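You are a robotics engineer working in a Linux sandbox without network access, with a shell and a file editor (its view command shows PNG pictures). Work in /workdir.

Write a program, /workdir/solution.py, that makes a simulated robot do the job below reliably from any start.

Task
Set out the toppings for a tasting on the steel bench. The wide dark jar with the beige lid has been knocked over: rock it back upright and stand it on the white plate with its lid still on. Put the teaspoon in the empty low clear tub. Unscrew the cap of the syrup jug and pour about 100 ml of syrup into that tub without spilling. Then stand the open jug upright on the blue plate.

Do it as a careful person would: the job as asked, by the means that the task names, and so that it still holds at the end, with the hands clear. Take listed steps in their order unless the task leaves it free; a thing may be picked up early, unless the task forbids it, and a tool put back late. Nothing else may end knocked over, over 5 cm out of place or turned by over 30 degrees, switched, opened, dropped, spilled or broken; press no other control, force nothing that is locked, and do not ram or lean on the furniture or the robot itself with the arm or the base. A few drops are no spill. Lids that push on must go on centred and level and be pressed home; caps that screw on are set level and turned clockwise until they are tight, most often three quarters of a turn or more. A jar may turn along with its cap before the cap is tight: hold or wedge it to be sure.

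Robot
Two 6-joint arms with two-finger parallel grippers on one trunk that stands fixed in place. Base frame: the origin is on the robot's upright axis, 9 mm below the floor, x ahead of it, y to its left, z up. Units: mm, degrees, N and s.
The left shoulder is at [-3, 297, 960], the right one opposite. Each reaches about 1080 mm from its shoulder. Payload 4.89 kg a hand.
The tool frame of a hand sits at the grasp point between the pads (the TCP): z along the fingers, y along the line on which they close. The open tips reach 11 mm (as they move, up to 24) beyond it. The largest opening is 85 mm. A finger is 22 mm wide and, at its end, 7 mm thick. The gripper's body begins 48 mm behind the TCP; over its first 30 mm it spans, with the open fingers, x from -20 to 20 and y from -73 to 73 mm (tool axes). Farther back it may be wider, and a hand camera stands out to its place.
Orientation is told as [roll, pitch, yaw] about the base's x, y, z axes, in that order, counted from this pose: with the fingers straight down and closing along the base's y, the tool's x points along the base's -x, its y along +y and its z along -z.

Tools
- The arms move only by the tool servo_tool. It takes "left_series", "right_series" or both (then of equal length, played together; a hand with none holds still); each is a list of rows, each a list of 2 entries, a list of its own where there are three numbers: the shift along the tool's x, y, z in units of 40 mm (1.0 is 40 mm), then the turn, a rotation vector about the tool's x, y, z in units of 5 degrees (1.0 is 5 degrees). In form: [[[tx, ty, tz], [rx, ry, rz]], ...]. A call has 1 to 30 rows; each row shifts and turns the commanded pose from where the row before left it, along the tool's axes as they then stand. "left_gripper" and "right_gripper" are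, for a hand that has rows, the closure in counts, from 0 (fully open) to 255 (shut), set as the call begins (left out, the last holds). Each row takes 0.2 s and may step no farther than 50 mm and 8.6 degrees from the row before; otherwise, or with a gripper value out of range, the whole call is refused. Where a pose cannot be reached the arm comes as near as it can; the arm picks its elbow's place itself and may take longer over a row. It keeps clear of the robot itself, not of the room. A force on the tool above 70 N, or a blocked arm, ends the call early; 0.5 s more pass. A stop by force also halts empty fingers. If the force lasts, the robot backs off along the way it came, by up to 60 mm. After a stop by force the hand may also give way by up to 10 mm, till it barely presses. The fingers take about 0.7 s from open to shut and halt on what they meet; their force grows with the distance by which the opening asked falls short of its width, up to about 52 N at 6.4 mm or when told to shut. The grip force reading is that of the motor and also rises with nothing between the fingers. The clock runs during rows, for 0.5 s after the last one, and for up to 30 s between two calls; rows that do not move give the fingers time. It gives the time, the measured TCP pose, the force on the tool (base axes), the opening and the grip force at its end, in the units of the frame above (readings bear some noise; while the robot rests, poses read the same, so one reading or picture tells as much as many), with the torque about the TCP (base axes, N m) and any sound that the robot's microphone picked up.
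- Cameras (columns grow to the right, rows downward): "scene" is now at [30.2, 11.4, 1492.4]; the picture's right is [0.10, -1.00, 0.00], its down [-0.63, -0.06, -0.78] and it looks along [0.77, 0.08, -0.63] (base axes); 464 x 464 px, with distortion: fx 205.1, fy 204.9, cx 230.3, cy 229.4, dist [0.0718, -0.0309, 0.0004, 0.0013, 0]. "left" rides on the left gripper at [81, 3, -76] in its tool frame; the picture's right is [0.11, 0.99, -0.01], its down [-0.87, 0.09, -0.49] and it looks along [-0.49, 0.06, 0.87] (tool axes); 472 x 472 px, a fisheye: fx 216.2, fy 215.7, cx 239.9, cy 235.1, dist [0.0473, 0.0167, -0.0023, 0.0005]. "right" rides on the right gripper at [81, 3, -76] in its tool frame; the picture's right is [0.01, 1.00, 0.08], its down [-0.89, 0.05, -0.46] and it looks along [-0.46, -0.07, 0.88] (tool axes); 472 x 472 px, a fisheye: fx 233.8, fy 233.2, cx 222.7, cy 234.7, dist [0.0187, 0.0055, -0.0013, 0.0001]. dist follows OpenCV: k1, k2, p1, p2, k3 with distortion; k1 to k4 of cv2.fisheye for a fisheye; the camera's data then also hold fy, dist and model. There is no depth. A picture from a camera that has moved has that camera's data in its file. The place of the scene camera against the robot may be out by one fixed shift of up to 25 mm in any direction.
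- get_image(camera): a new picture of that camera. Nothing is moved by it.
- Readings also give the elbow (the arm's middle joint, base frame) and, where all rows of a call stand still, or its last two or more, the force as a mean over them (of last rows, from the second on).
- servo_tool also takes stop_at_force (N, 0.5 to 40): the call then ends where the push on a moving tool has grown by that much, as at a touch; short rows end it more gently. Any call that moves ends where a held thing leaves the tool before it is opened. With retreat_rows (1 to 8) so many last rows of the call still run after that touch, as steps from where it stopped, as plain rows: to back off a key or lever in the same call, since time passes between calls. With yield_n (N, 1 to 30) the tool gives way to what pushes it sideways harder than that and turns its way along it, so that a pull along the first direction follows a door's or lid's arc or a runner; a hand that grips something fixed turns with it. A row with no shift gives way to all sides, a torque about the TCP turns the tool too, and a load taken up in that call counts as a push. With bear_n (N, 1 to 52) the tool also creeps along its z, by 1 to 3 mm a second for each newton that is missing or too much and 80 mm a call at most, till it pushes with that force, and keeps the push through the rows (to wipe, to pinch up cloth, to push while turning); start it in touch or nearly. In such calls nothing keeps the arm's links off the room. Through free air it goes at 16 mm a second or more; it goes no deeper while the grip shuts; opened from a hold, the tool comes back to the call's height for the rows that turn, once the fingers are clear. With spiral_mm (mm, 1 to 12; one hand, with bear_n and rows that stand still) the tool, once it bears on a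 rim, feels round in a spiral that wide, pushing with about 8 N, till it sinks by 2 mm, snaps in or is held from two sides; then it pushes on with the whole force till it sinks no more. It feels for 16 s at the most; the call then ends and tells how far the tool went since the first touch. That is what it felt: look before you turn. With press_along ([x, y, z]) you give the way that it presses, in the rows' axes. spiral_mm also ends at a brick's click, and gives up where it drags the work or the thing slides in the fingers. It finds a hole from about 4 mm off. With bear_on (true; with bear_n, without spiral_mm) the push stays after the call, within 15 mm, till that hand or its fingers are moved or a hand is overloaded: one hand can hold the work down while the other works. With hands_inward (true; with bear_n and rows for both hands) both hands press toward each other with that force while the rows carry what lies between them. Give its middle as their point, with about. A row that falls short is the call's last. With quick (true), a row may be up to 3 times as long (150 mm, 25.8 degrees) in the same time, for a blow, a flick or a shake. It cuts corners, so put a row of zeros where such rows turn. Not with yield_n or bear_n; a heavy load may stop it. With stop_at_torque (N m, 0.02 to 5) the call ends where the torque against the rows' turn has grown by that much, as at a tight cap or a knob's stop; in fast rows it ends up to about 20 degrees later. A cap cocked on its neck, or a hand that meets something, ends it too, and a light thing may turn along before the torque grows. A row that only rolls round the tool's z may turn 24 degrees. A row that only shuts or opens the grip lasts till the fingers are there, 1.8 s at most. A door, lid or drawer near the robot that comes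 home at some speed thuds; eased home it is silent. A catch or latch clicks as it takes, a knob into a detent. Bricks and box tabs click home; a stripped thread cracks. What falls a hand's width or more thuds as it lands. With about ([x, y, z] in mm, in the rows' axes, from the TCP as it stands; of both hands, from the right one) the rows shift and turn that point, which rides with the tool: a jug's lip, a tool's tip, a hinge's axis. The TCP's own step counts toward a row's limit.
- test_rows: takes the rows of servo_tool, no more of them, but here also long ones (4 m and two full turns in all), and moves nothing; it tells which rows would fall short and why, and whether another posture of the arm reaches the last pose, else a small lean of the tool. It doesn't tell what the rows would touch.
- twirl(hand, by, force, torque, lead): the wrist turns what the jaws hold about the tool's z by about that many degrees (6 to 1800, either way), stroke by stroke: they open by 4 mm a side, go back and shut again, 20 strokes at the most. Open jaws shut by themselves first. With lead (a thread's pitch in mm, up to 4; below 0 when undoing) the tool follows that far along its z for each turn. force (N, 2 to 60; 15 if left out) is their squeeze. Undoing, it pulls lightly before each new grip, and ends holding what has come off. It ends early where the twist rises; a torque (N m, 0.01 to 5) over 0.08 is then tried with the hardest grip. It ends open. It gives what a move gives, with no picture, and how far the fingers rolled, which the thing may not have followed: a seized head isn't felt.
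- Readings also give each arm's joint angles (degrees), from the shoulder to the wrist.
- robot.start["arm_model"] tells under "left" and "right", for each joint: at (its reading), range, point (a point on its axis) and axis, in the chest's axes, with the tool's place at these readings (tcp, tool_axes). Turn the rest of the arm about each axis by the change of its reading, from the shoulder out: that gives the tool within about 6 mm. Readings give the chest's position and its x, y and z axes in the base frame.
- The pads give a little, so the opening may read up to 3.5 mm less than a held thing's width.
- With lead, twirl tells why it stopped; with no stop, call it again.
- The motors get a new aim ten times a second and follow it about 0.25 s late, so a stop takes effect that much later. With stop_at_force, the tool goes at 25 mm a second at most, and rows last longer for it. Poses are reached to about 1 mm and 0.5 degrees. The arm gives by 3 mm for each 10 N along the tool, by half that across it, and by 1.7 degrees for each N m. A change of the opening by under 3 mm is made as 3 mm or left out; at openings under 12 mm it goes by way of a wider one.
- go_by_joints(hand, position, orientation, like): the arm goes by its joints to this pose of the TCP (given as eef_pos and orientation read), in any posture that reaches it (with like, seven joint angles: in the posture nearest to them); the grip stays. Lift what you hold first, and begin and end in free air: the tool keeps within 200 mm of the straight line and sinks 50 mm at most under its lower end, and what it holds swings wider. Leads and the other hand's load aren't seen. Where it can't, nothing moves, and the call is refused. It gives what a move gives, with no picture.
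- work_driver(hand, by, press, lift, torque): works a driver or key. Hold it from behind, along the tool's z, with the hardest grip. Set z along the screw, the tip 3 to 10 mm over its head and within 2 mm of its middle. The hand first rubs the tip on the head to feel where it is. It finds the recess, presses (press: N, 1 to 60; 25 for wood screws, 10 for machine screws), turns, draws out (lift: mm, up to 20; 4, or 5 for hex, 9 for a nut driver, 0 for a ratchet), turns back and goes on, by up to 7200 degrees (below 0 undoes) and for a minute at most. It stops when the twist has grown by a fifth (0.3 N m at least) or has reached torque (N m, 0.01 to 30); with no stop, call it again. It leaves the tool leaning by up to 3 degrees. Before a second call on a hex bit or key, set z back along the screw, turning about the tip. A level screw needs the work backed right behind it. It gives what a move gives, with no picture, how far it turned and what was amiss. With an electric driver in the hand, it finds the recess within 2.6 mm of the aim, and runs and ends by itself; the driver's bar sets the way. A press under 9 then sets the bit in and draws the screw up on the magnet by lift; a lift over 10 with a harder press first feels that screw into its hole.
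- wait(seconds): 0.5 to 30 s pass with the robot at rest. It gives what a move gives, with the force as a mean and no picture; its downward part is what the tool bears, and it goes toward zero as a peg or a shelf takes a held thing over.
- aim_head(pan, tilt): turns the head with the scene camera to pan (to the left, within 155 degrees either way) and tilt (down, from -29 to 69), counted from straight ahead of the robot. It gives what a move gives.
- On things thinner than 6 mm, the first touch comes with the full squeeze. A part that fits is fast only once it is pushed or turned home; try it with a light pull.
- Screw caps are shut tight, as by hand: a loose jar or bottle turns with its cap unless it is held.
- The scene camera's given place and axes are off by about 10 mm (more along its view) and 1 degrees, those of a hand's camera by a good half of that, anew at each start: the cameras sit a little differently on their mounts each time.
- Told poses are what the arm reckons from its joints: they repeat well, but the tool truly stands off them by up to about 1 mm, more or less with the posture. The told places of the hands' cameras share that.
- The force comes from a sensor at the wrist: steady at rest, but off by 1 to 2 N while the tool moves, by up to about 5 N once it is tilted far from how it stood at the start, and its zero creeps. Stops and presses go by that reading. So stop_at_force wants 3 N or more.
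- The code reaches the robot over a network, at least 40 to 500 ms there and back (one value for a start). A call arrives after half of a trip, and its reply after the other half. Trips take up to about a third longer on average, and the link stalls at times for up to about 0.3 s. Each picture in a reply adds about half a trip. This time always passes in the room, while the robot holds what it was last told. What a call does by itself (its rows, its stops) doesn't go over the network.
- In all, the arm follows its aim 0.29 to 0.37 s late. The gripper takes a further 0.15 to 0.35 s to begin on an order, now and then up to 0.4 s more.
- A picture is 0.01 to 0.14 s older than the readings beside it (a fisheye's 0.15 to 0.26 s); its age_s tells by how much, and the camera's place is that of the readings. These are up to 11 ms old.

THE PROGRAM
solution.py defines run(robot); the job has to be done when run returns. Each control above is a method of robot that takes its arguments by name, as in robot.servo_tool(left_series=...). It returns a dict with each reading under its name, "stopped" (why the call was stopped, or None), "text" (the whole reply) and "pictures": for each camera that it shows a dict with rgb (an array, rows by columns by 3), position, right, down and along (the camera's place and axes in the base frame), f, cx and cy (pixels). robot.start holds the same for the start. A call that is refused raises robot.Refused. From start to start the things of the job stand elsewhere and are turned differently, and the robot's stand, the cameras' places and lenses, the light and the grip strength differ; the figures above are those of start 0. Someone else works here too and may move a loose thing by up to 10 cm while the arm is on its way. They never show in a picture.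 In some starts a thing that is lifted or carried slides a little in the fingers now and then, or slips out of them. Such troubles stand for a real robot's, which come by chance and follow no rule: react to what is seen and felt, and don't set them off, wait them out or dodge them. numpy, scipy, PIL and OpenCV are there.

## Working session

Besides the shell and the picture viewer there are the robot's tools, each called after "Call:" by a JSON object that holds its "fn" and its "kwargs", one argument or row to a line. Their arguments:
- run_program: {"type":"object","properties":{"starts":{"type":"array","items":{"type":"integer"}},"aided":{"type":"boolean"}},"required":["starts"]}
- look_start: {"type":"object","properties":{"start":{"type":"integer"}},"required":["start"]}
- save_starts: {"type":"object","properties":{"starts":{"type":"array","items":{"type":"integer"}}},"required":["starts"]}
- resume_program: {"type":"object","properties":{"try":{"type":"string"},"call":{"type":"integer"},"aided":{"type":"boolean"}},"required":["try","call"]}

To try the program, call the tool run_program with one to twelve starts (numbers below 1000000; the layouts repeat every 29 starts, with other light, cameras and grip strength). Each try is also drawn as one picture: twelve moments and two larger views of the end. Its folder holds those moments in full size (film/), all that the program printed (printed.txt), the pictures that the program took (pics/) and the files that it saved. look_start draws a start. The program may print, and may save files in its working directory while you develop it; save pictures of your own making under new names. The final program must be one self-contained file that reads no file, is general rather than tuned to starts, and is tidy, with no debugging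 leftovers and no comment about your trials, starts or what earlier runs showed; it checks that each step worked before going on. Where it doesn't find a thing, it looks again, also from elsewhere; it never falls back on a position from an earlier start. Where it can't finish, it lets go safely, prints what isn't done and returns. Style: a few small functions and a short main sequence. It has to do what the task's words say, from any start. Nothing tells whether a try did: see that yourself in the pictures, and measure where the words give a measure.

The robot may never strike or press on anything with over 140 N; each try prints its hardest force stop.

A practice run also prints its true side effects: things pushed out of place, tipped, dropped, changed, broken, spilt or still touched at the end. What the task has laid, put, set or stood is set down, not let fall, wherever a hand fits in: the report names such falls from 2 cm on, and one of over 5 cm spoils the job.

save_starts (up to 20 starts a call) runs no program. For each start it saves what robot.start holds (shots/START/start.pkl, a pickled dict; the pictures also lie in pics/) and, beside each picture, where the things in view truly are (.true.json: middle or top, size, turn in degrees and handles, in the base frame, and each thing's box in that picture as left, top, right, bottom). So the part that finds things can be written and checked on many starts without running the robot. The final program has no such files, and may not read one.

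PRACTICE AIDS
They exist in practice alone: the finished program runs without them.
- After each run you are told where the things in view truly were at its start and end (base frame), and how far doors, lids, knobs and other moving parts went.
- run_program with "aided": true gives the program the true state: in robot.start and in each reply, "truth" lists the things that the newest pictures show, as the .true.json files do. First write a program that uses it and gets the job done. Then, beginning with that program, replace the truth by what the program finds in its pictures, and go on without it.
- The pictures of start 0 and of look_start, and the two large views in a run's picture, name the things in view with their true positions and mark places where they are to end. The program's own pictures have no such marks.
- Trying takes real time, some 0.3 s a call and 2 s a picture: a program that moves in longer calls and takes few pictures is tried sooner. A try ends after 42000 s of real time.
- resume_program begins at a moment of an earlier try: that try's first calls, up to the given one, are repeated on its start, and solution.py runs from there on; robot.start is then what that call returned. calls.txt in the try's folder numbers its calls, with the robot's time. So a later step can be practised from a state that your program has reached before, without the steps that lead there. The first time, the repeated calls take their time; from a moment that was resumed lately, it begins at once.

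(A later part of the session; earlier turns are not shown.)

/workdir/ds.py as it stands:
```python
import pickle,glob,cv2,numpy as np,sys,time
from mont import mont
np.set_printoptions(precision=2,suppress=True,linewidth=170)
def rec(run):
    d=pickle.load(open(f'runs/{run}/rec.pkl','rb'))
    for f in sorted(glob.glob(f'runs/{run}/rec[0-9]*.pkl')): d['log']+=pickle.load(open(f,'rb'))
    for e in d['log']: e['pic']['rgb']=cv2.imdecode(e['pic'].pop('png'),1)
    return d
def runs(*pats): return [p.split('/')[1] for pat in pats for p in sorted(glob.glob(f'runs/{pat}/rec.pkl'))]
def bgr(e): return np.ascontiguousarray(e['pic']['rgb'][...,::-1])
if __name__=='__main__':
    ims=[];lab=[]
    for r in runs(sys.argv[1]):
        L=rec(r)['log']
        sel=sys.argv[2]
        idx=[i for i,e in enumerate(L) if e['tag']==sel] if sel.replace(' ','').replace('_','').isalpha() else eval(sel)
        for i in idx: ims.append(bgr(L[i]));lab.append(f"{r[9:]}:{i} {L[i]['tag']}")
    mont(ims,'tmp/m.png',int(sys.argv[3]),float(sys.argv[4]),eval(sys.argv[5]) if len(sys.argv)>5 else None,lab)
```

```bash
cd /workdir && cat src/e_carry.py src/b_view.py
```

```text
# ---------------------------------------------------------------- picking up and setting down

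@dataclass
class Hold:
    """How a thing is gripped."""
    opening: float      # of the fingers as they come and go
    width: float        # of the thing between them
    grasps: list        # tool poses in the thing's own frame, the best first
    shows: str = None   # what the hand's camera can make out of it from just above such a grasp
    propped: int = 0    # how much higher that may be, if it lies on something


def all_round(height, ahead, pitches, azimuths=fanned(15)):
    return [holding(height * UP, pitched(azimuth, pitch, roll), ahead)
            for pitch in pitches for roll in ((0,) if pitch == 90 else (0, 180)) for azimuth in azimuths]


def spoon_grasps():
    """Across the stem, with the lowest corner of the fingertips on the bench."""
    ways = grid((90, 75, 60, 100, 45, 115, 130, 140), fanned(11, 22), (0, 180), (56, 36, 78, 98))
    for pitch, lean, roll, back in sorted(ways, key=lambda way: abs(way - [85, 0, 0, 52]) @ [1, 3, 0, 1.5]):
        axes = turn(X, lean) @ pitched(0, pitch, roll)
        yield holding(-back * X + abs(axes[2]) @ [11, 14, 11] * UP, axes, SHUT_TIPS - 11)


OFF_HANDLE = [turned + side for turned in fanned(15, 30) for side in (0, 180)]
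HOLDS = {
    "lying jar": Hold(OPEN, 81, [], "lying lid", 24),
    "jar": Hold(OPEN, 81, all_round(146, 0, (90, 70, 50)), "jar"),
    "spoon": Hold(26, 6, list(spoon_grasps()), "spoon"),
    "jug": Hold(60, 41, all_round(206, 11, (90, 65, 45, 30)), "jug"),
    "open jug": Hold(55, 32, all_round(194, 10, (90, 65, 45, 30, 22), OFF_HANDLE)),
    "cap": Hold(60, 41, all_round(18, 11, (90, 65, 45)), "cap"),
}
HANDLE = Hold(35, 10, [], "open jug")
FINGERTIPS = Hold(0, 0, [])
HOVER = 70 * UP
HALF_HIDDEN = {"white plate": 0.29, "blue plate": 0.2, "tub": 0.13}     # the least score of a thing behind the hand


def slid(start, end, count):
    """Evenly spaced frames from one to another."""
    spin = Rotation.from_matrix(end[1] @ start[1].T).as_rotvec(degrees=True)
    return [(start[0] + part * (end[0] - start[0]), turn(spin, part) @ start[1]) for part in np.linspace(0, 1, count)]


def route(bench, name, start, end):
    """Frames that take a thing from above one place to above another, round what lies between or low over it."""
    posts, size = bench.posts(name), max(abs(ahead) + radius for ahead, _, radius in KINDS[name].posts)
    turning = (start[0] + end[0]) / 2 + grid(fanned(40, 160), fanned(40, 160), [0])
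    turning = turning[[index == 0 or bench.room(at, name) > 40 for index, at in enumerate(turning)]]
    paths = np.concatenate([np.linspace(start[0], turning, 13)[:-1], np.linspace(turning, end[0], 13)])
    beside = apart(paths[:, :, None], posts) - posts[:, 3]
    crossed = (beside < beside[[0, -1]].min(0).clip(size - 12, size + 12) - 2).any(0)
    heights = np.where(crossed, posts[:, 2], 0).max(1, initial=max(start[0][2], end[0][2])) + 14
    best = np.argmin(apart(start[0], turning) + apart(turning, end[0]) + 8 * heights)
    return [(np.array([*at[:2], heights[best]]), axes) for at, (_, axes) in zip(paths[::4, best], slid(start, end, 7))]


def lowest_first(bench, name, goals):
    here = upright(*bench.things[name])
    return sorted(goals, key=lambda goal: route(bench, name, here, goal)[0][0][2] > bench.level + 40)


def plan_carry(bench, name, here, goals, posts):
    """An arm, a grasp and the thing's frames on its way to the first goal that can be served; None if there is none."""
    hold = HOLDS[name]
    usable = [(arm, grasp) for grasp in sorted(hold.grasps, key=lambda grasp: bench.misses[id(grasp)])
              for arm in bench.arms_for(here[0]) if bench.allows(arm, [within(here, grasp)], hold.opening, posts)]
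    for goal in goals:
        around = posts[apart(posts, goal[0]) > 20]
        for arm, grasp in usable:
            tipped_over = goal[1][2, 2] < 0.99 and within(goal, grasp)[1][2, 2] > -0.6
            if not tipped_over and bench.allows(arm, [within(goal, grasp)], hold.opening, around):
                frames = [here, *route(bench, name, here, goal), goal]
                way = [within(frame, grasp) for frame in (shifted(here, HOVER), *frames, shifted(goal, HOVER))]
                if bench.allows(arm, way, hold.opening, around):
                    return arm, grasp, frames
    return None


def last_look(bench, name, hold):
    """The small shift of a thing from where it was thought to be, as the hand's camera sees it from just above."""
    (at, yaw), axes, kind, view = bench.things[name], bench.active.aim[1], KINDS[hold.shows], bench.picture()
    fits = [fit(view, kind, [*at[:2], yaw], at[2] + up) for up in (0, *range(6, hold.propped + 1, 3))]
    score, seen, _ = max(fits, key=itemgetter(0))
    print("DEV hover", name, round(score, 2), seen - at)
    if seen[2] > at[2] and score > kind.sure:
        return seen - at
    across = unit(axes[:, 1] * [1, 1, 0])
    shift = across * ((seen - at) @ across)
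    shift += (seen - at - shift) * axes[2, 2] ** 4    # the flatter the view, the less it tells of distance
    if score < 0.5 * kind.sure or np.linalg.norm(shift) > 10:
        raise Trouble(f"the {name} has moved")
    return shift


def approach(bench, arm, name, pose, hold):
    """Lower the fingers round a thing. Returns by how much the pose had to be shifted."""
    bench.go(arm, shifted(pose, HOVER))
    shift = last_look(bench, name, hold) if hold.shows else np.zeros(3)
    arm.grip(hold.opening)
    arm.aim = arm.pose()
    arm.move(shifted(pose, shift + HOVER / 2))
    arm.move(shifted(pose, shift), step=5, stop_at_force=15)
    return shift


def holds(arm, hold):
    return abs(arm.read("opening") - hold.width) < 5 and arm.read("grasp_force") > 5


def seize(arm, hold):
    arm.grip(0)
    if not holds(arm, hold):
        raise Trouble("the fingers missed")


def pinch(arm, hold):
    """Grip no harder than need be, so that the thing can swivel between the pads."""
    for short in np.arange(2, 9, 2 / 3):
        arm.grip(hold.width - short)
        if arm.read("grasp_force") > 15:
            break
        arm.grip(hold.opening)
    if not holds(arm, hold):
        raise Trouble("the fingers missed")


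def set_down(arm, pose):
    arm.move(shifted(pose, 12 * UP), step=5, stop_at_force=6)
    arm.follow([shifted(pose, -UP)], step=2.5, stop_at_force=15)


@contextmanager
def handling(bench, arm, hold):
    """However the work ends, the hand lets go and rises clear."""
    try:
        yield
    finally:
        arm.grip(hold.opening)
        arm.follow([shifted(arm.aim, HOVER)], step=12)
        arm.grip(OPEN)


def check_target(bench, name):
    """Look past what the hand holds at the thing that it is heading for."""
    (at, yaw), view = bench.things[name], bench.picture()
    view.lines *= cv2.erode(view.grey, np.ones((13, 13))) > 4.4     # the slits between the dark fingers are no rim
    places = at + grid(range(-120, 121, 4), range(-120, 121, 4), [0])
    score, seen, _ = max(search(view, KINDS[name], places, 6), key=itemgetter(0))
    print("DEV target", name, round(score, 2), seen - at)
    if score > HALF_HIDDEN[name] and apart(seen, at) > 14 and all(apart(at, alarm) > 14 for alarm in bench.alarms):
        bench.things[name] = seen, yaw
        bench.alarms.append(at)
        raise Trouble(f"the {name} has moved")


def progress(arm, way):
    return np.argmin([np.linalg.norm(pose[0] - arm.aim[0]) for pose in way])


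def planned(bench, planner, name):
    """The plan that a planner finds among the other things. If only the jug is in the way, it is stood aside."""
    if plan := planner(bench.posts(name)):
        return plan
    others = bench.posts(name, "jug")
    if not planner(others):
        raise Blocked(f"no arm has a way to move the {name}")
    at, yaw = bench.things[bench.locate("jug")]
    spots = (spot for spot in bench.free_spots(at, 80, "jug") if planner(np.vstack([others, [*spot + 210 * UP, 90]])))
    goals = [upright(spot, yaw + turned) for spot in itertools.islice(spots, 12) for turned in fanned(30, 30)]
    carry(bench, "jug", lowest_first(bench, "jug", goals))
    raise Trouble("the jug was in the way")


def carry(bench, name, goals, onto=None):
    """Pick a thing up and set it down at one of the goals; if what it is to stand on has gone, put it back."""
    here = upright(*bench.things[name])
    arm, grasp, frames = planned(bench, lambda posts: plan_carry(bench, name, here, goals, posts), name)
    hold, (first, *over, last) = HOLDS[name], [within(frame, grasp) for frame in frames]
    with handling(bench, arm, hold):
        bench.misses[id(grasp)] += 1
        shift = approach(bench, arm, name, first, hold)
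        first, over[0] = shifted(first, shift), shifted(over[0], shift)
        seize(arm, hold)
        bench.misses.clear()
        try:
            arm.move(over[0], step=7)
            arm.move(*over[1:], step=20)
            if onto:
                check_target(bench, onto)
            set_down(arm, last)
            bench.things[name] = frames[-1][0], bearing(frames[-1][1][:, 0])
        except Trouble:
            if holds(arm, hold):
                arm.move(*over[progress(arm, over)::-1], step=20)
                set_down(arm, first)
            else:
                bench.things[name] = bench.floor(frames[progress(arm, over) + 1][0]), bench.things[name][1]
                if onto and apart(bench.things[name][0], bench.things[onto][0]) < 200:
                    bench.homes[onto] = bench.things[onto][0]
            raise


def bring(bench, name, goals, onto=None):
    """Carry a thing to one of the goals or, if no arm can do that in one go, to a spot from which one can."""
    try:
        return carry(bench, name, goals, onto)
    except Blocked:
        at, yaw = bench.things[name]
    middle = np.mean([ahead for ahead, _, _ in KINDS[name].posts])
    for spot, turned in itertools.product(bench.free_spots((at + goals[0][0]) / 2, 85, name)[:80:2], fanned(45, 90)):
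        stop = upright(spot - middle * heading(yaw + turned), yaw + turned)
        if (plan_carry(bench, name, upright(at, yaw), [stop], bench.posts(name, "jug"))
                and plan_carry(bench, name, stop, goals, bench.posts(name, "jug") + [0, 0, 5, 5])):
            return carry(bench, name, [stop])
    raise Blocked(f"no arm has a way to move the {name}")


# ---------------------------------------------------------------- pictures

def grid(*axes):
    return np.array(list(itertools.product(*axes)), float)


def climb(score, start, steps, halvings=3):
    """Pattern search for the maximum of a score that takes many candidates at once."""
    best, steps = np.array(start, float), np.array(steps, float)
    pattern = grid(*[(0, -1, 1)] * len(best))
    for _ in range(40):
        values = score(best + pattern * steps)
        best += pattern[values.argmax()] * steps
        if values.argmax() == 0:
            if halvings == 0:
                break
            steps, halvings = steps / 2, halvings - 1
    return best, values.max()


class View:
    """A picture of a hand camera, split into layers that can be read at points in space."""

    def __init__(self, picture, pose, lens_error):
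        self.picture, self.pose = picture, pose
        self.eye = picture["position"] + pose[1] @ lens_error
        self.axes = np.array([picture["right"], picture["down"], picture["along"]])
        r, g, b = cv2.split(np.log(cv2.GaussianBlur(picture["rgb"].astype(np.float32), (0, 0), 0.7) + 8))
        self.grey = (r + g + b) / 3
        steel = (self.grey > 4.3) & (self.grey < 5.5) & (np.hypot(r - g, g - b) < 0.3)
        self.red, self.yellow, self.blue = (tint - np.median(tint[steel]) for tint in (r - g, g - b, b - r))
        self.beige = np.exp(-((self.yellow - 0.42) / 0.25) ** 2 - ((self.red - 0.13) / 0.2) ** 2) * (self.grey > 3.7)
        self.lines = cv2.morphologyEx(self.grey, cv2.MORPH_TOPHAT, np.ones((7, 7)))
        bend = abs(self.grey - cv2.GaussianBlur(self.grey, (0, 0), 1.5))
        self.grain = np.log(cv2.GaussianBlur(bend, (0, 0), 1) + 0.004)
        self.grain -= np.median(self.grain[steel])
        self.bare = np.float32((self.grain < 0.7) & (np.hypot(self.red, self.yellow) < 0.3) & (self.grey > 3.7))

    def pixels(self, points):
        c = self.picture
        x, y, z = np.tensordot(self.axes, points - self.eye, (1, -1)).astype(np.float32)
        off_axis = np.hypot(x, y) + 1e-6
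        angle = np.arctan2(off_axis, z)
        scale = angle * np.polyval(np.float32([*c["dist"][::-1], 1]), np.minimum(angle, 1.5) ** 2) / off_axis
        return np.float32(x * scale * c["f"] + c["cx"]), np.float32(y * scale * c["fy"] + c["cy"])

    def read(self, layer, points):
        """The layer's values where the points appear; NaN outside the picture."""
        columns, rows = self.pixels(points.reshape(-1, *points.shape[-2:]))
        return cv2.remap(layer, columns, rows, cv2.INTER_LINEAR, borderValue=np.nan).reshape(points.shape[:-1])

    def contrast(self, layer, inside, outside, full):
        """From -1 to 1: how far the layer is higher at the inside points than at their outside partners."""
        return np.nan_to_num(np.tanh((self.read(layer, inside) - self.read(layer, outside)) / full)).mean(-1)

    def edge(self, layer, points, outward, full):
        """The contrast across an outline, taken close to it and a little farther off."""
        return np.mean([self.contrast(layer, points - step, points + step, full) for step in (outward, 2 * outward)], 0)


def pad_edges():
    """Pairs of points, light side and dark side, along the edges of the open finger pads in the tool frame."""
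    edges = [((11, 43.7, -24), (11, 43.7, 6), Y), ((11, 48.8, -24), (11, 48.8, -1), -Y),
             ((11, 45, -26.3), (11, 48, -26.3), UP), ((-7, 42.5, 11), (7, 42.5, 11), UP),
             ((-11, 42.5, -22), (-11, 42.5, 8), -Y)]
    pairs = np.concatenate([[np.linspace(a, b, 8) + side * light for side in (1, -1)] for a, b, light in edges], 1)
    return np.concatenate([pairs, pairs * [1, -1, 1]], 1)


def lens_error(view):
    """How far the camera sits from its given place, in tool axes, found from where it sees the open fingers."""
    place, axes = view.pose

    def score(shifts):
        light, dark = place + (pad_edges()[:, None] - shifts[:, None]) @ axes.T
        return view.contrast(view.grey, light, dark, 1)

    shifts = grid(np.arange(-15, 16, 1.5), np.arange(-15, 16, 1), np.arange(-27, 28, 1.5))
    return climb(score, shifts[score(shifts).argmax()], [1, 1, 1])[0]
```

```bash
cd /workdir && cat src/a_core.py; cat tmp/platex.py; ls runs | tail -20
```

```text
"""Set out the tasting: jar onto the white plate, spoon into the tub, 100 ml of syrup, jug onto the blue plate.

Lengths are mm, angles degrees, places in the base frame. A pose is a pair (TCP, 3x3 tool axes).
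"""
import itertools
from collections import Counter, deque
from contextlib import contextmanager, suppress
from dataclasses import dataclass
from operator import itemgetter
from typing import Callable

import cv2
import numpy as np
from scipy.spatial.transform import Rotation

X, Y, UP = np.eye(3)
DOWN = np.diag([-1.0, 1.0, -1.0])
STILL = [[0, 0, 0], [0, 0, 0]]
JOINT_RANGE = np.array([[-120, 120], [-60, 100], [7, 158], [-60, 265], [15, 145], [-172, 172]])
FINGER_BALLS = 6
HAND_BALLS = [[0, 0, -95, 42], [0, 0, -160, 45], [0, 0, -242, 65], [75, 0, -95, 32]]
WRIST_AT_ZERO = np.array([[-1.0, 0, 0], [0, 0, -1], [0, -1, 0]])
OPEN = 85                   # the widest opening of the fingers
SHUT_TIPS = 24              # how far the shut fingers reach beyond the TCP
PARKED = [350, 550, 1250]   # where the left hand waits; the right one opposite
OVERHEAD = 260              # a hand this high over the bench clears all that stands on it
USUAL_BENCH_HEIGHT = 850    # only to aim the first pictures; the true height is felt
MARGIN = 5                  # between the spheres round an arm and the things on the bench
PLATE_FLOOR = 6


class Trouble(Exception):
    """A step did not work out."""


class Blocked(Trouble):
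    """No arm has a way to do it, as things stand."""


class Lost(Trouble):
    """Trying again won't help."""


# ---------------------------------------------------------------- geometry

def turn(axis, angle):
    return cv2.Rodrigues(np.asarray(axis, float) * np.radians(angle))[0]


def heading(angle):
    a = np.radians(angle)
    return np.stack([np.cos(a), np.sin(a), 0 * a], -1)


def bearing(vector):
    return np.degrees(np.arctan2(vector[1], vector[0]))


def wrap(angle):
    return (angle + 180) % 360 - 180


def fanned(step, limit=180):
    """Angles either way from 0, the smallest first."""
    return sorted(range(-limit, min(limit, 179) + 1, step), key=abs)


def apart(a, b):
    """Distance in plan view."""
    return np.linalg.norm(np.asarray(a)[..., :2] - np.asarray(b)[..., :2], axis=-1)


def lowest(balls):
    return (balls[:, 2] - balls[:, 3]).min()


def pitched(azimuth, pitch, roll=0):
    """Tool axes with the fingers `pitch` below level. Unrolled, they close level and the camera trails."""
    return turn(UP, azimuth) @ turn(Y, pitch - 90) @ DOWN @ turn(UP, roll)


def holding(point, axes, ahead):
    """The pose that has `point` so far ahead of the TCP."""
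    return point - ahead * axes[:, 2], axes


def shifted(pose, shift):
    return pose[0] + shift, pose[1]


def upright(at, yaw):
    return at, turn(UP, yaw)


def within(frame, pose):
    """A pose given in a thing's own frame, put in the base frame."""
    return frame[0] + frame[1] @ pose[0], frame[1] @ pose[1]


# ---------------------------------------------------------------- arms

class Arm:
    def __init__(self, robot, name):
        self.robot, self.name, self.reply = robot, name, robot.start
        self.mirror = np.diag([1.0, 1 if name == "left" else -1, 1])
        self.base = self.mirror @ [60, 420, 960]
        self.aim = self.pose()
        self.lens = self.aim[1].T @ (robot.start["pictures"][name]["position"] - self.aim[0])
        self.lens_error = np.zeros(3)

    def read(self, what):
        return np.array(self.reply[f"{self.name}_{what}"])

    def pose(self):
        return self.read("eef_pos"), Rotation.from_euler("xyz", self.read("orientation"), True).as_matrix() @ DOWN

    def forward(self, q):
        swing, hand = turn(UP, -q[0]), turn(Y, q[1] + q[2] - q[3])
        wrist = 425 * turn(Y, q[1]) @ UP + 392 * turn(Y, q[1] + q[2]) @ UP + 100 * hand @ X - 134 * Y
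        axes = swing @ hand @ turn(X, q[4]) @ turn(Y, q[5]) @ WRIST_AT_ZERO
        return self.base + self.mirror @ (swing @ wrist + 242 * axes[:, 2]), self.mirror @ axes @ self.mirror

    def joints(self, pose, slack=0):
        """Joint angles for a pose, elbow up and wrist unflipped, or None if it is out of reach."""
        axes = self.mirror @ pose[1] @ self.mirror
        wrist = self.mirror @ (pose[0] - self.base) - 242 * axes[:, 2]
        out = np.sqrt(max(wrist[:2] @ wrist[:2] - 134 ** 2, 0))
        swing = bearing(wrist) + bearing([out, 134])
        m = turn(UP, -swing) @ axes @ WRIST_AT_ZERO.T
        hand = bearing([m[2, 1], m[0, 1]])
        out, up = np.array([out, wrist[2]]) - 100 * heading(-hand)[:2]
        elbow = np.degrees(np.arccos(np.clip((out ** 2 + up ** 2 - 425 ** 2 - 392 ** 2) / (2 * 425 * 392), -1, 1)))
        shoulder = bearing([up, out]) - bearing(425 * X + 392 * heading(elbow))
        q = np.array([-swing, shoulder, elbow, wrap(shoulder + elbow - hand - 104) + 104,
                      np.degrees(np.arccos(np.clip(m[1, 1], -1, 1))), bearing([-m[1, 2], m[1, 0]])])
        off_trunk = apart(self.mirror @ self.base, -425 * np.sin(np.radians(shoulder)) * heading(swing)) - 140
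        return q if min(*q - JOINT_RANGE[:, 0], *JOINT_RANGE[:, 1] - q, off_trunk / 5) >= -slack else None

    def balls(self, q, opening):
        """Spheres (x, y, z, radius) that enclose the hand, the wrist and the forearm."""
        place, axes = self.forward(q)
        tip = [0, opening / 2 + 6, 10 - (opening / 28) ** 2, 13]
        finger = np.array([tip, [0, opening / 2 + 12, -20, 17], [0, 50, -60, 25]])
        hand = np.vstack([finger, finger * [1, -1, 1, 1], HAND_BALLS])
        hand[:, :3] = place + hand[:, :3] @ axes.T
        elbow, forearm = 425 * turn(Y, q[1]) @ UP, 392 * turn(Y, q[1] + q[2]) @ UP
        arm = elbow + [0.5 * forearm, 0.75 * forearm, forearm, forearm - 134 * Y]
        return np.vstack([hand, np.c_[self.base + arm @ (self.mirror @ turn(UP, -q[0])).T, [50, 50, 65, 65]]])

    def send(self, rows, **options):
        self.reply = self.robot.servo_tool(**{f"{self.name}_series": rows}, **options)

    def follow(self, poses, step=40, swing=7, **options):
        """Go straight from pose to pose. Returns why the robot stopped early, or None."""
        rows, (place, axes) = [], self.aim
        for goal, goal_axes in poses:
            spin = Rotation.from_matrix(axes.T @ goal_axes).as_rotvec(degrees=True)
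            count = int(max(np.linalg.norm(goal - place) / step, np.linalg.norm(spin) / swing)) + 1
            for _ in range(count):
                rows.append([(axes.T @ (goal - place) / count / 40).tolist(), (spin / count / 5).tolist()])
                axes = axes @ turn(spin, 1 / count)
            place = goal
        self.aim = poses[-1]
        for first in range(0, len(rows), 30):
            self.send(rows[first:first + 30], **options)
            why = self.reply["stopped"] or next((key for key in self.reply if "out of reach" in key), None)
            if why:
                self.aim = self.pose()
                return why
        return None

    def move(self, *poses, **options):
        why = self.follow(poses, **options)
        if why:
            raise Trouble(f"the {self.name} arm {why}")

    def lifted(self, q, height):
        """The joint angles with the upper arm, then the forearm raised till all of the hand is that high."""
        while lowest(self.balls(q, OPEN)) < height and q[1] + q[2] > 0:
            q = q - ([0, 1, 0, 1, 0, 0] if q[1] > -10 else [0, 0, 1, 1, 0, 0])
        return q

    def travel(self, pose, height):
        """Swing the arm to a pose by its joints, passing at that height at least."""
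        start, end = self.joints(self.aim, slack=90), self.joints(pose)
        if end is None:
            raise Trouble(f"a place is out of the {self.name} arm's reach")
        stops = [start, self.lifted(start, height), self.lifted(end, height), end]
        self.move(*[self.forward(q) for a, b in zip(stops, stops[1:])
                    for q in np.linspace(a, b, int(np.ceil(abs(b - a).max() / 12)) + 1)[1:]], pose, step=48, swing=8)

    def grip(self, opening):
        self.send([STILL], **{f"{self.name}_gripper": int(round(255 - 3 * opening))})

    def push(self):
        """The upward force on the tool at rest."""
        self.send([STILL] * 2)
        self.reply = self.robot.wait(seconds=1)
        return self.read("mean force")[2]
exec(open('lab.py').read())
D=pickle.load(open('tmp/targets.pkl','rb'))
def white2(view, at, ahead, blur):
    lighter = disc(view, view.g2, at + 19 * UP, 100, blur, 0.2)
    warmer = disc(view, view.b2, at + 19 * UP, 100, blur, -0.05)
    return np.maximum(lighter, (lighter + 2 * warmer) / 3)
for name in('white plate','blue plate'):
  R=[]
  for run,i,e,le in D:
    if e['tag']!='target '+name: continue
    e['pic']['rgb']=cv2.imdecode(e['pic']['png'],1);v=View(e['pic'],pose_of(e['reply'],e['cam']),le)
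    T=simplify(e['truth']);at=min(T['plates'].values(),key=lambda p:apart(p,v.pose[0]));row=[]
    ok=cv2.erode(np.uint8((v.grey>4.3)&(np.hypot(v.red,v.yellow)<.25)),np.ones((5,5)))>0
    v.g2,v.b2=np.where(ok,v.grey,np.nan),np.where(ok,v.blue,np.nan)
    for kind in [KINDS[name]]+[Kind(white2,white2,8,.5,(0,360,58),[])]*(name[0]=='w'):
        F=search(v,kind,at+[1,2,0]+grid(range(-120,121,4),range(-120,121,4),[0]),4)
        row+=[max([s for s,p,_ in F if apart(p,at)<=14],default=0),max([s for s,p,_ in F if apart(p,at)>14],default=0)]
    R.append(row)
  R=np.array(R);print(name,len(R));print(R[np.argsort(R[:,0])][:30].T);print(np.percentile(R,[0,5,10,50,90,100],axis=0).T)
056_start207
057_start207
058_start207
059_start207
060_start207
060_start239
060_start241
060_start243
060_start246
060_start247
060_start248
060_start254
060_start255
060_start256
060_start257
062_start239
062_start297
062_start442
062_start500
062_start65
```

```bash
cd /workdir && cat lab.py dev/rec.py pics.py heel.py; cat runs/062_start500/log.txt | head -60; cat wp.py | head -40
```

```text
"""offline bench: loads src parts, gives views with truth"""
import glob,os,pickle,time,sys
from ds import *
for f in sorted(glob.glob('/workdir/src/[a-z]_*.py')): exec(compile(open(f).read(),f,'exec'))
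if os.path.exists('tmp/m.png'): os.remove('tmp/m.png')
def pose_of(reply,h):
    return np.array(reply[h+'_eef_pos']),Rotation.from_euler('xyz',reply[h+'_orientation'],True).as_matrix()@DOWN
def simplify(ts,T=None):
    T={} if T is None else T
    for t in ts or []:
        if 'foot_top_z' not in t: continue
        c=np.array(t['centre'],float);n=t['name'];z=t['foot_top_z'][0];p=np.r_[c[:2],z]
        if 'plate' in n: T.setdefault('plates',{})[round(c[1]/20)]=p
        elif 'spread jar' in n:
            az=t['yaw']%180-90
            T['jar']=(p-70*heading(az)*(t['tilt']>45),az,t['tilt'])
        elif 'syrup jug' in n: T['jug']=(p-4*heading(t['yaw']),t['yaw'],t['tilt'])
        elif 'portion tub' in n: T['tub']=(p,0);T.setdefault('z0',z)
        elif 'teaspoon' in n: T['spoon']=(p,t['yaw'],t['tilt'])
        elif 'jug cap' in n: T['cap']=(p,0)
    if 'plates' in T:
        P=sorted(T['plates'].values(),key=lambda p:p[1]);T['blue']=(P[0],0);T['white']=(P[-1],0)
    return T
def load(run):
    d=rec(run);f=f'tmp/lens_{run}.pkl'
    if not os.path.exists(f):
        pickle.dump({h:lens_error(View(d['start']['pictures'][h],pose_of(d['start'],h),np.zeros(3))) for h in('left','right')},open(f,'wb'))
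    le=pickle.load(open(f,'rb'));T={};V=[]
    for e in d['log']:
        v=View(e['pic'],pose_of(e['reply'],e['cam']),le[e['cam']]);v.tag=e['tag'];v.cam=e['cam'];v.T=simplify(e['truth']);v.e=e;V.append(v);simplify(e['truth'],T)
    T['pan']=d['start']['head pan, tilt'][0]
    return V,T
def rect(v,c,yaw,hx,hy,res=1,layer=None):
    x,y=np.meshgrid(np.arange(-hx,hx+.01,res),np.arange(hy,-hy-.01,-res))
    P=c+x[...,None]*heading(yaw)+y[...,None]*heading(yaw+90)
    if layer is not None: return v.read(layer,P)
    return np.nan_to_num(np.stack([v.read(v.picture['rgb'][...,k].astype(np.float32),P) for k in(2,1,0)],-1)).astype(np.uint8)
class FakeRobot:
    def __init__(s,start): s.start=start
def fake_bench(start,z0=850):
    b=Bench.__new__(Bench);r=FakeRobot(start);b.robot=r;b.arms=[Arm(r,'right'),Arm(r,'left')];b.facing=start['head pan, tilt'][0];b.level=z0
    b.active,b.things,b.clutter,b.syrup,b.pours,b.homes,b.alarms=None,{},np.zeros((0,4)),0,0,{},[]
    b.margin,b.misses,b.sides=5,Counter(),deque([0,35,-35])
    return b
def state(run,step):
    import re
    d=pickle.load(open(f'runs/{run}/rec.pkl','rb'))
    n=int(re.findall(r'\[(\d+) t\d+ p-?\d+\] ===== '+step,open(f'runs/{run}/log.txt').read())[0])
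    b=fake_bench(d['start']);b.__dict__.update(pickle.loads(d['states'][n])[0]);return b


# ---- development only: record every picture with the truth
import pickle as _pickle, builtins as _bi, time as _time
_T0 = _time.time()
np.set_printoptions(precision=1, suppress=True, linewidth=170)
_run = run
_LOG = open('log.txt', 'w')
def print(*a, **k):
    for f in [_LOG] + [None] * str(a[0]).startswith(('The', 'Stopping')):
        _bi.print(f"[{REC.n} t{REC.last['time_s']:.0f} p{len(REC.log)-1}]", *a, f"<{(_time.time() - _T0) / 60:.0f}m>", flush=True, file=f)
class _Rec:
    def __init__(s, robot):
        s.__dict__.update(_r=robot, log=[], last=robot.start, tag='', n=0, states={}, calls=[])
    def __getattr__(s, name):
        f = getattr(s._r, name)
        if name in ('start', 'Refused'): return f
        def g(**k):
            r = f(**k); s.n += 1
            assert s.n < 700, 'dev limit'
            if name == 'get_image':
                c = dict(r['pictures'][k['camera']]); c['png'] = cv2.imencode('.png', c.pop('rgb'))[1]
                s.log.append(dict(pic=c, cam=k['camera'], truth=r.get('truth'), tag=s.tag, call=s.n,
                                  reply={a: b for a, b in s.last.items() if a not in ('pictures', 'text', 'truth', 'arm_model')}))
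                if s.tag == 'pour': print('   true', [(t['name'][-7:], t['tilt'], t['centre']) for t in r.get('truth') or [] if 'jug' in t['name']])
            else:
                s.last = r
                s.calls.append((s.n, {a: b for a, b in r.items() if a not in ('pictures', 'text', 'truth', 'arm_model')}))
                if r['stopped']: print('STOP', r['stopped'][:110])
                for key in r:
                    if 'reach' in key or 'sound' in key or 'hear' in key: print('NOTE', key, str(r[key])[:150])
            return r
        return g
def _tagged(owner, name, tag, after=None):
    f = owner[name] if isinstance(owner, dict) else getattr(owner, name)
    def g(*a, **k):
        old, REC.tag = REC.tag, tag(*a)
        try: r = f(*a, **k)
        finally: REC.tag = old
        if after: after(r, *a)
        return r
    if isinstance(owner, dict): owner[name] = g
    else: setattr(owner, name, g)
def _true(name):
    key = {'lying jar': 'spread jar', 'jar': 'spread jar', 'jug': 'syrup jug', 'open jug': 'syrup jug', 'cap': 'jug cap', 'spoon': 'teaspoon'}.get(name, 'side plate' if 'plate' in name else 'portion tub')
    for t in REC.log[-1]['truth'] or []:
        if key in t['name']:
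            c = np.array([*t['centre'][:2], t['foot_top_z'][0]]); yaw = t['yaw']
            if name == 'lying jar': yaw = yaw % 180 - 90
            yield c + heading(yaw) * {'lying jar': -70, 'jug': -4, 'open jug': -4, 'spoon': 47}.get(name, 0), yaw, t['tilt']
def _confirmed(r, bench, names, *a):
    belief, r, at, yaw = r
    t = min(_true(r), key=lambda t: apart(t[0], at), default=None)
    print('see' if belief >= 1 else 'WEAK', r, '%.2f' % belief, at, round(yaw), *(['err', at - t[0], round(wrap(yaw - t[1])) if r in ('jug', 'open jug', 'spoon', 'lying jar') else '', 'tilt', t[2]] if t else []))
_tagged(Bench, 'examine', lambda b, names, name, *a: name, _confirmed)
_tagged(Bench, 'survey', lambda *a: 'survey')
_tagged(Bench, 'feel_level', lambda *a: '', lambda r, b: print('level', b.level, r, [float(t[0][2]) for t in _true('tub')]))
_tagged(globals(), 'approach', lambda b, arm, name, pose, *a: (print('approach', name, arm.name, 'pitch', round(np.degrees(np.arcsin(-pose[1][2, 2].clip(-1, 1))))), 'hover ' + name)[1])
_tagged(globals(), 'meter', lambda *a: 'pour')
_tagged(globals(), 'check_target', lambda b, name: 'target ' + name)
_tagged(globals(), 'pinch', lambda *a: '', lambda r, arm, *a: print('pinch', arm.read('opening'), arm.read('grasp_force')))
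_tagged(globals(), 'seize', lambda *a: '', lambda r, arm, *a: print('grip', arm.read('opening'), arm.read('grasp_force')))
_tagged(globals(), 'persist', lambda step, b, *a: (print('=====', step.__name__), REC.states.update({REC.n: _pickle.dumps(({k: v for k, v in b.__dict__.items() if k not in ('robot', 'arms', 'active', 'view')}, b.active and b.active.name, [{k: v for k, v in a.__dict__.items() if k not in ('robot', 'reply')} for a in b.arms]))}), step.__name__)[2])
def run(robot):
    global REC
    REC = _Rec(robot)
    if '_RESUME' in globals():
        n, first, blob = _RESUME; REC.n = n
        state, active, arms = _pickle.loads(blob); todo = [False]
        def init(b, r):
            b.__dict__.update(state); b.robot = r; b.arms = [Arm.__new__(Arm) for _ in arms]; b.view = None
            for a, d in zip(b.arms, arms): a.__dict__.update(d, robot=r, reply=r.start)
            b.active = next(a for a in b.arms if a.name == active)
        Bench.__init__ = init
        old = persist
        def skip(step, *a):
            todo[0] |= step.__name__ == first
            return old(step, *a) if todo[0] else None
        globals()['persist'] = skip
    try: _run(REC)
    finally:
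        _pickle.dump(dict(start=robot.start, log=REC.log[:60], states=REC.states, calls=REC.calls), open('rec.pkl', 'wb'))
        for k in range(60, len(REC.log), 60): _pickle.dump(REC.log[k:k + 60], open(f'rec{k:03d}.pkl', 'wb'))
"""python3 pics.py cols scale run:i,j run:k ... [crop=(..)]"""
from ds import *
ims=[];lab=[];crop=None
for a in sys.argv[3:]:
    if a.startswith('crop='): crop=eval(a[5:]);continue
    r,idx=a.split(':');n,s=r.split('_');L=rec(f'{int(n):03d}_start{s}')['log']
    for i in eval('['+idx+']'): ims.append(bgr(L[i]));lab.append(f"{s}:{i} {L[i]['tag']}")
mont(ims,'tmp/m.png',int(sys.argv[1]),float(sys.argv[2]),crop,lab)
from lab import *
import sys
for r in runs(*sys.argv[1:]):
    d=rec(r);o=[];prev=None
    L=d['log']
    for i,e in enumerate(L):
        if e['tag'] in('pour','target tub') and 'pour' in(e['tag'],L[min(i+1,len(L)-1)]['tag']) and (e['tag']!='pour' or L[i-1]['tag']!='pour' or i+1==len(L) or L[i+1]['tag']!='pour'):
            T={t['name']:t for t in e['truth']}
            if 'maple syrup jug' not in T: continue
            j=T['maple syrup jug'];pose=pose_of(e['reply'],e['cam']);yaw=bearing(pose[1][:,1])+90
            tubc=np.array(T['portion tub']['centre']);z0=T['portion tub']['foot_top_z'][0]
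            if heading(yaw)@(tubc-pose[0])>0: yaw+=180
            ax=turn(UP,yaw)@turn(Y,-j['tilt']);org=np.array(j['centre'])-ax@[4,0,102.5]
            heel=org+ax@[-45,0,4];grip=ax.T@(pose[0]+11*pose[1][:,2]-org);lip=org+ax@[-16,0,205]
            R=turn(UP,yaw+180).T
            capc=np.array(T['jug cap']['centre']) if 'jug cap' in T else None
            print(r[4:],i,e['tag'][:4],'tilt',j['tilt'],'grip',grip.round(0),'heel-cap',(R@(heel-capc))[:2].round(0) if capc is not None else '','heel-tub',(R@(heel-tubc))[:2].round(0),'foot',j['foot_top_z'][0]-z0,'lip',(R@(lip-[*tubc[:2],z0])).round(0),e['reply'][e['cam']+'_grasp_force'])
[0 t0 p-1] ===== take_stock <0m>
[20 t37 p5] see jug 1.52 [ 728.8 -118.4  853. ] 124 err [-0.3 -1.1 -1. ] 1 tilt 0 <1m>
[23 t42 p6] see lying jar 1.48 [658.7 154.8 853. ] 16 err [3.6 1.3 8. ] -1 tilt 92 <1m>
[26 t48 p7] WEAK white plate 0.67 [1117.2 -216.7  853. ] 0 err [186.2 -64.7  -1. ]  tilt 0 <1m>
[31 t62 p8] WEAK white plate 0.60 [1225.4  295.   853. ] 0 err [511.4 109.   -1. ]  tilt 0 <2m>
[34 t70 p9] WEAK white plate 0.24 [1084.3  651.6  853. ] 0 err [370.3 465.6  -1. ]  tilt 0 <2m>
[37 t76 p10] WEAK white plate 0.64 [ 870.8 -109.4  853. ] 0 err [-60.2  42.6  -1. ]  tilt 0 <2m>
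[43 t83 p12] WEAK white plate 0.50 [834.6  83.1 853. ] 0 err [ 120.6 -102.9   -1. ]  tilt 0 <2m>
[62 t112 p18] WEAK white plate 0.69 [1273.  -256.1  853. ] 0 err [ 342.  -104.1   -1. ]  tilt 0 <3m>
[65 t119 p19] WEAK white plate 0.39 [1089.7 -533.8  853. ] 0 err [ 158.7 -381.8   -1. ]  tilt 0 <3m>
[68 t124 p20] WEAK white plate 0.37 [1040.5 -299.5  853. ] 0 err [ 109.5 -147.5   -1. ]  tilt 0 <3m>
[89 t166 p26] WEAK white plate 0.57 [1223.9  295.7  853. ] 0 err [509.9 109.7  -1. ]  tilt 0 <5m>
[92 t172 p27] WEAK white plate 0.32 [1076.   613.4  853. ] 0 err [362.  427.4  -1. ]  tilt 0 <5m>
[95 t177 p28] WEAK white plate 0.56 [952.6  39.5 853. ] 0 err [ 21.6 191.5  -1. ]  tilt 0 <5m>
[95 t177 p28] Stopping, as the white plate is nowhere to be seen. Not done: finding the things; standing the jar on the white plate. <5m>
__name__='x'
exec(open('det.py').read())
S=[s for s in samples("037_* 040_* 041_*") if s[2]=='white plate' and s[1]=='look']
def mk(q,full=.4):
  def w3(view, at, ahead, blur):
    face = view.read(view.grey, at + 15 * UP + 80 * ROUND)
    uneven = np.quantile(np.nan_to_num(abs(face - np.roll(face, 3, -1)), nan=1), q,-1)
    lighter = disc(view, view.grey, at + 19 * UP, 100, blur, full)
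    warmer = disc(view, view.blue, at + 19 * UP, 100, blur, -full/4)
    return np.maximum(lighter, (lighter + 2 * warmer) / 3)-uneven
  return w3
for full in (.4,.2):
  for blur in (20,12,8):
    f=mk(.5,full);K=Kind(f,f,blur,0,KINDS['white plate'].sight,[]);o=[]
    for key,mode,n,v,p,yaw,oth in S:
        F=search(v,K,p+[1,-2,0]+grid(range(-140,141,4),range(-140,141,4),[0]),3)
        o.append((round(max([f[0] for f in F if apart(f[1],p)<14]+[0]),2),round(max([f[0] for f in F if apart(f[1],p)>=14]+[0]),2),key))
    print(full,blur,'med',np.median([x[0] for x in o]),'low',[f'{a:.2f}/{b:.2f}@{c}' for a,b,c in sorted(o)[:7]],'false',[f'{a:.2f}/{b:.2f}@{c}' for a,b,c in sorted(o,key=lambda x:-x[1])[:3]])
```

```bash
cd /workdir && python3 pics.py 3 1 62_500:0,1,2,11,12,14
```

```text
(no output)
```

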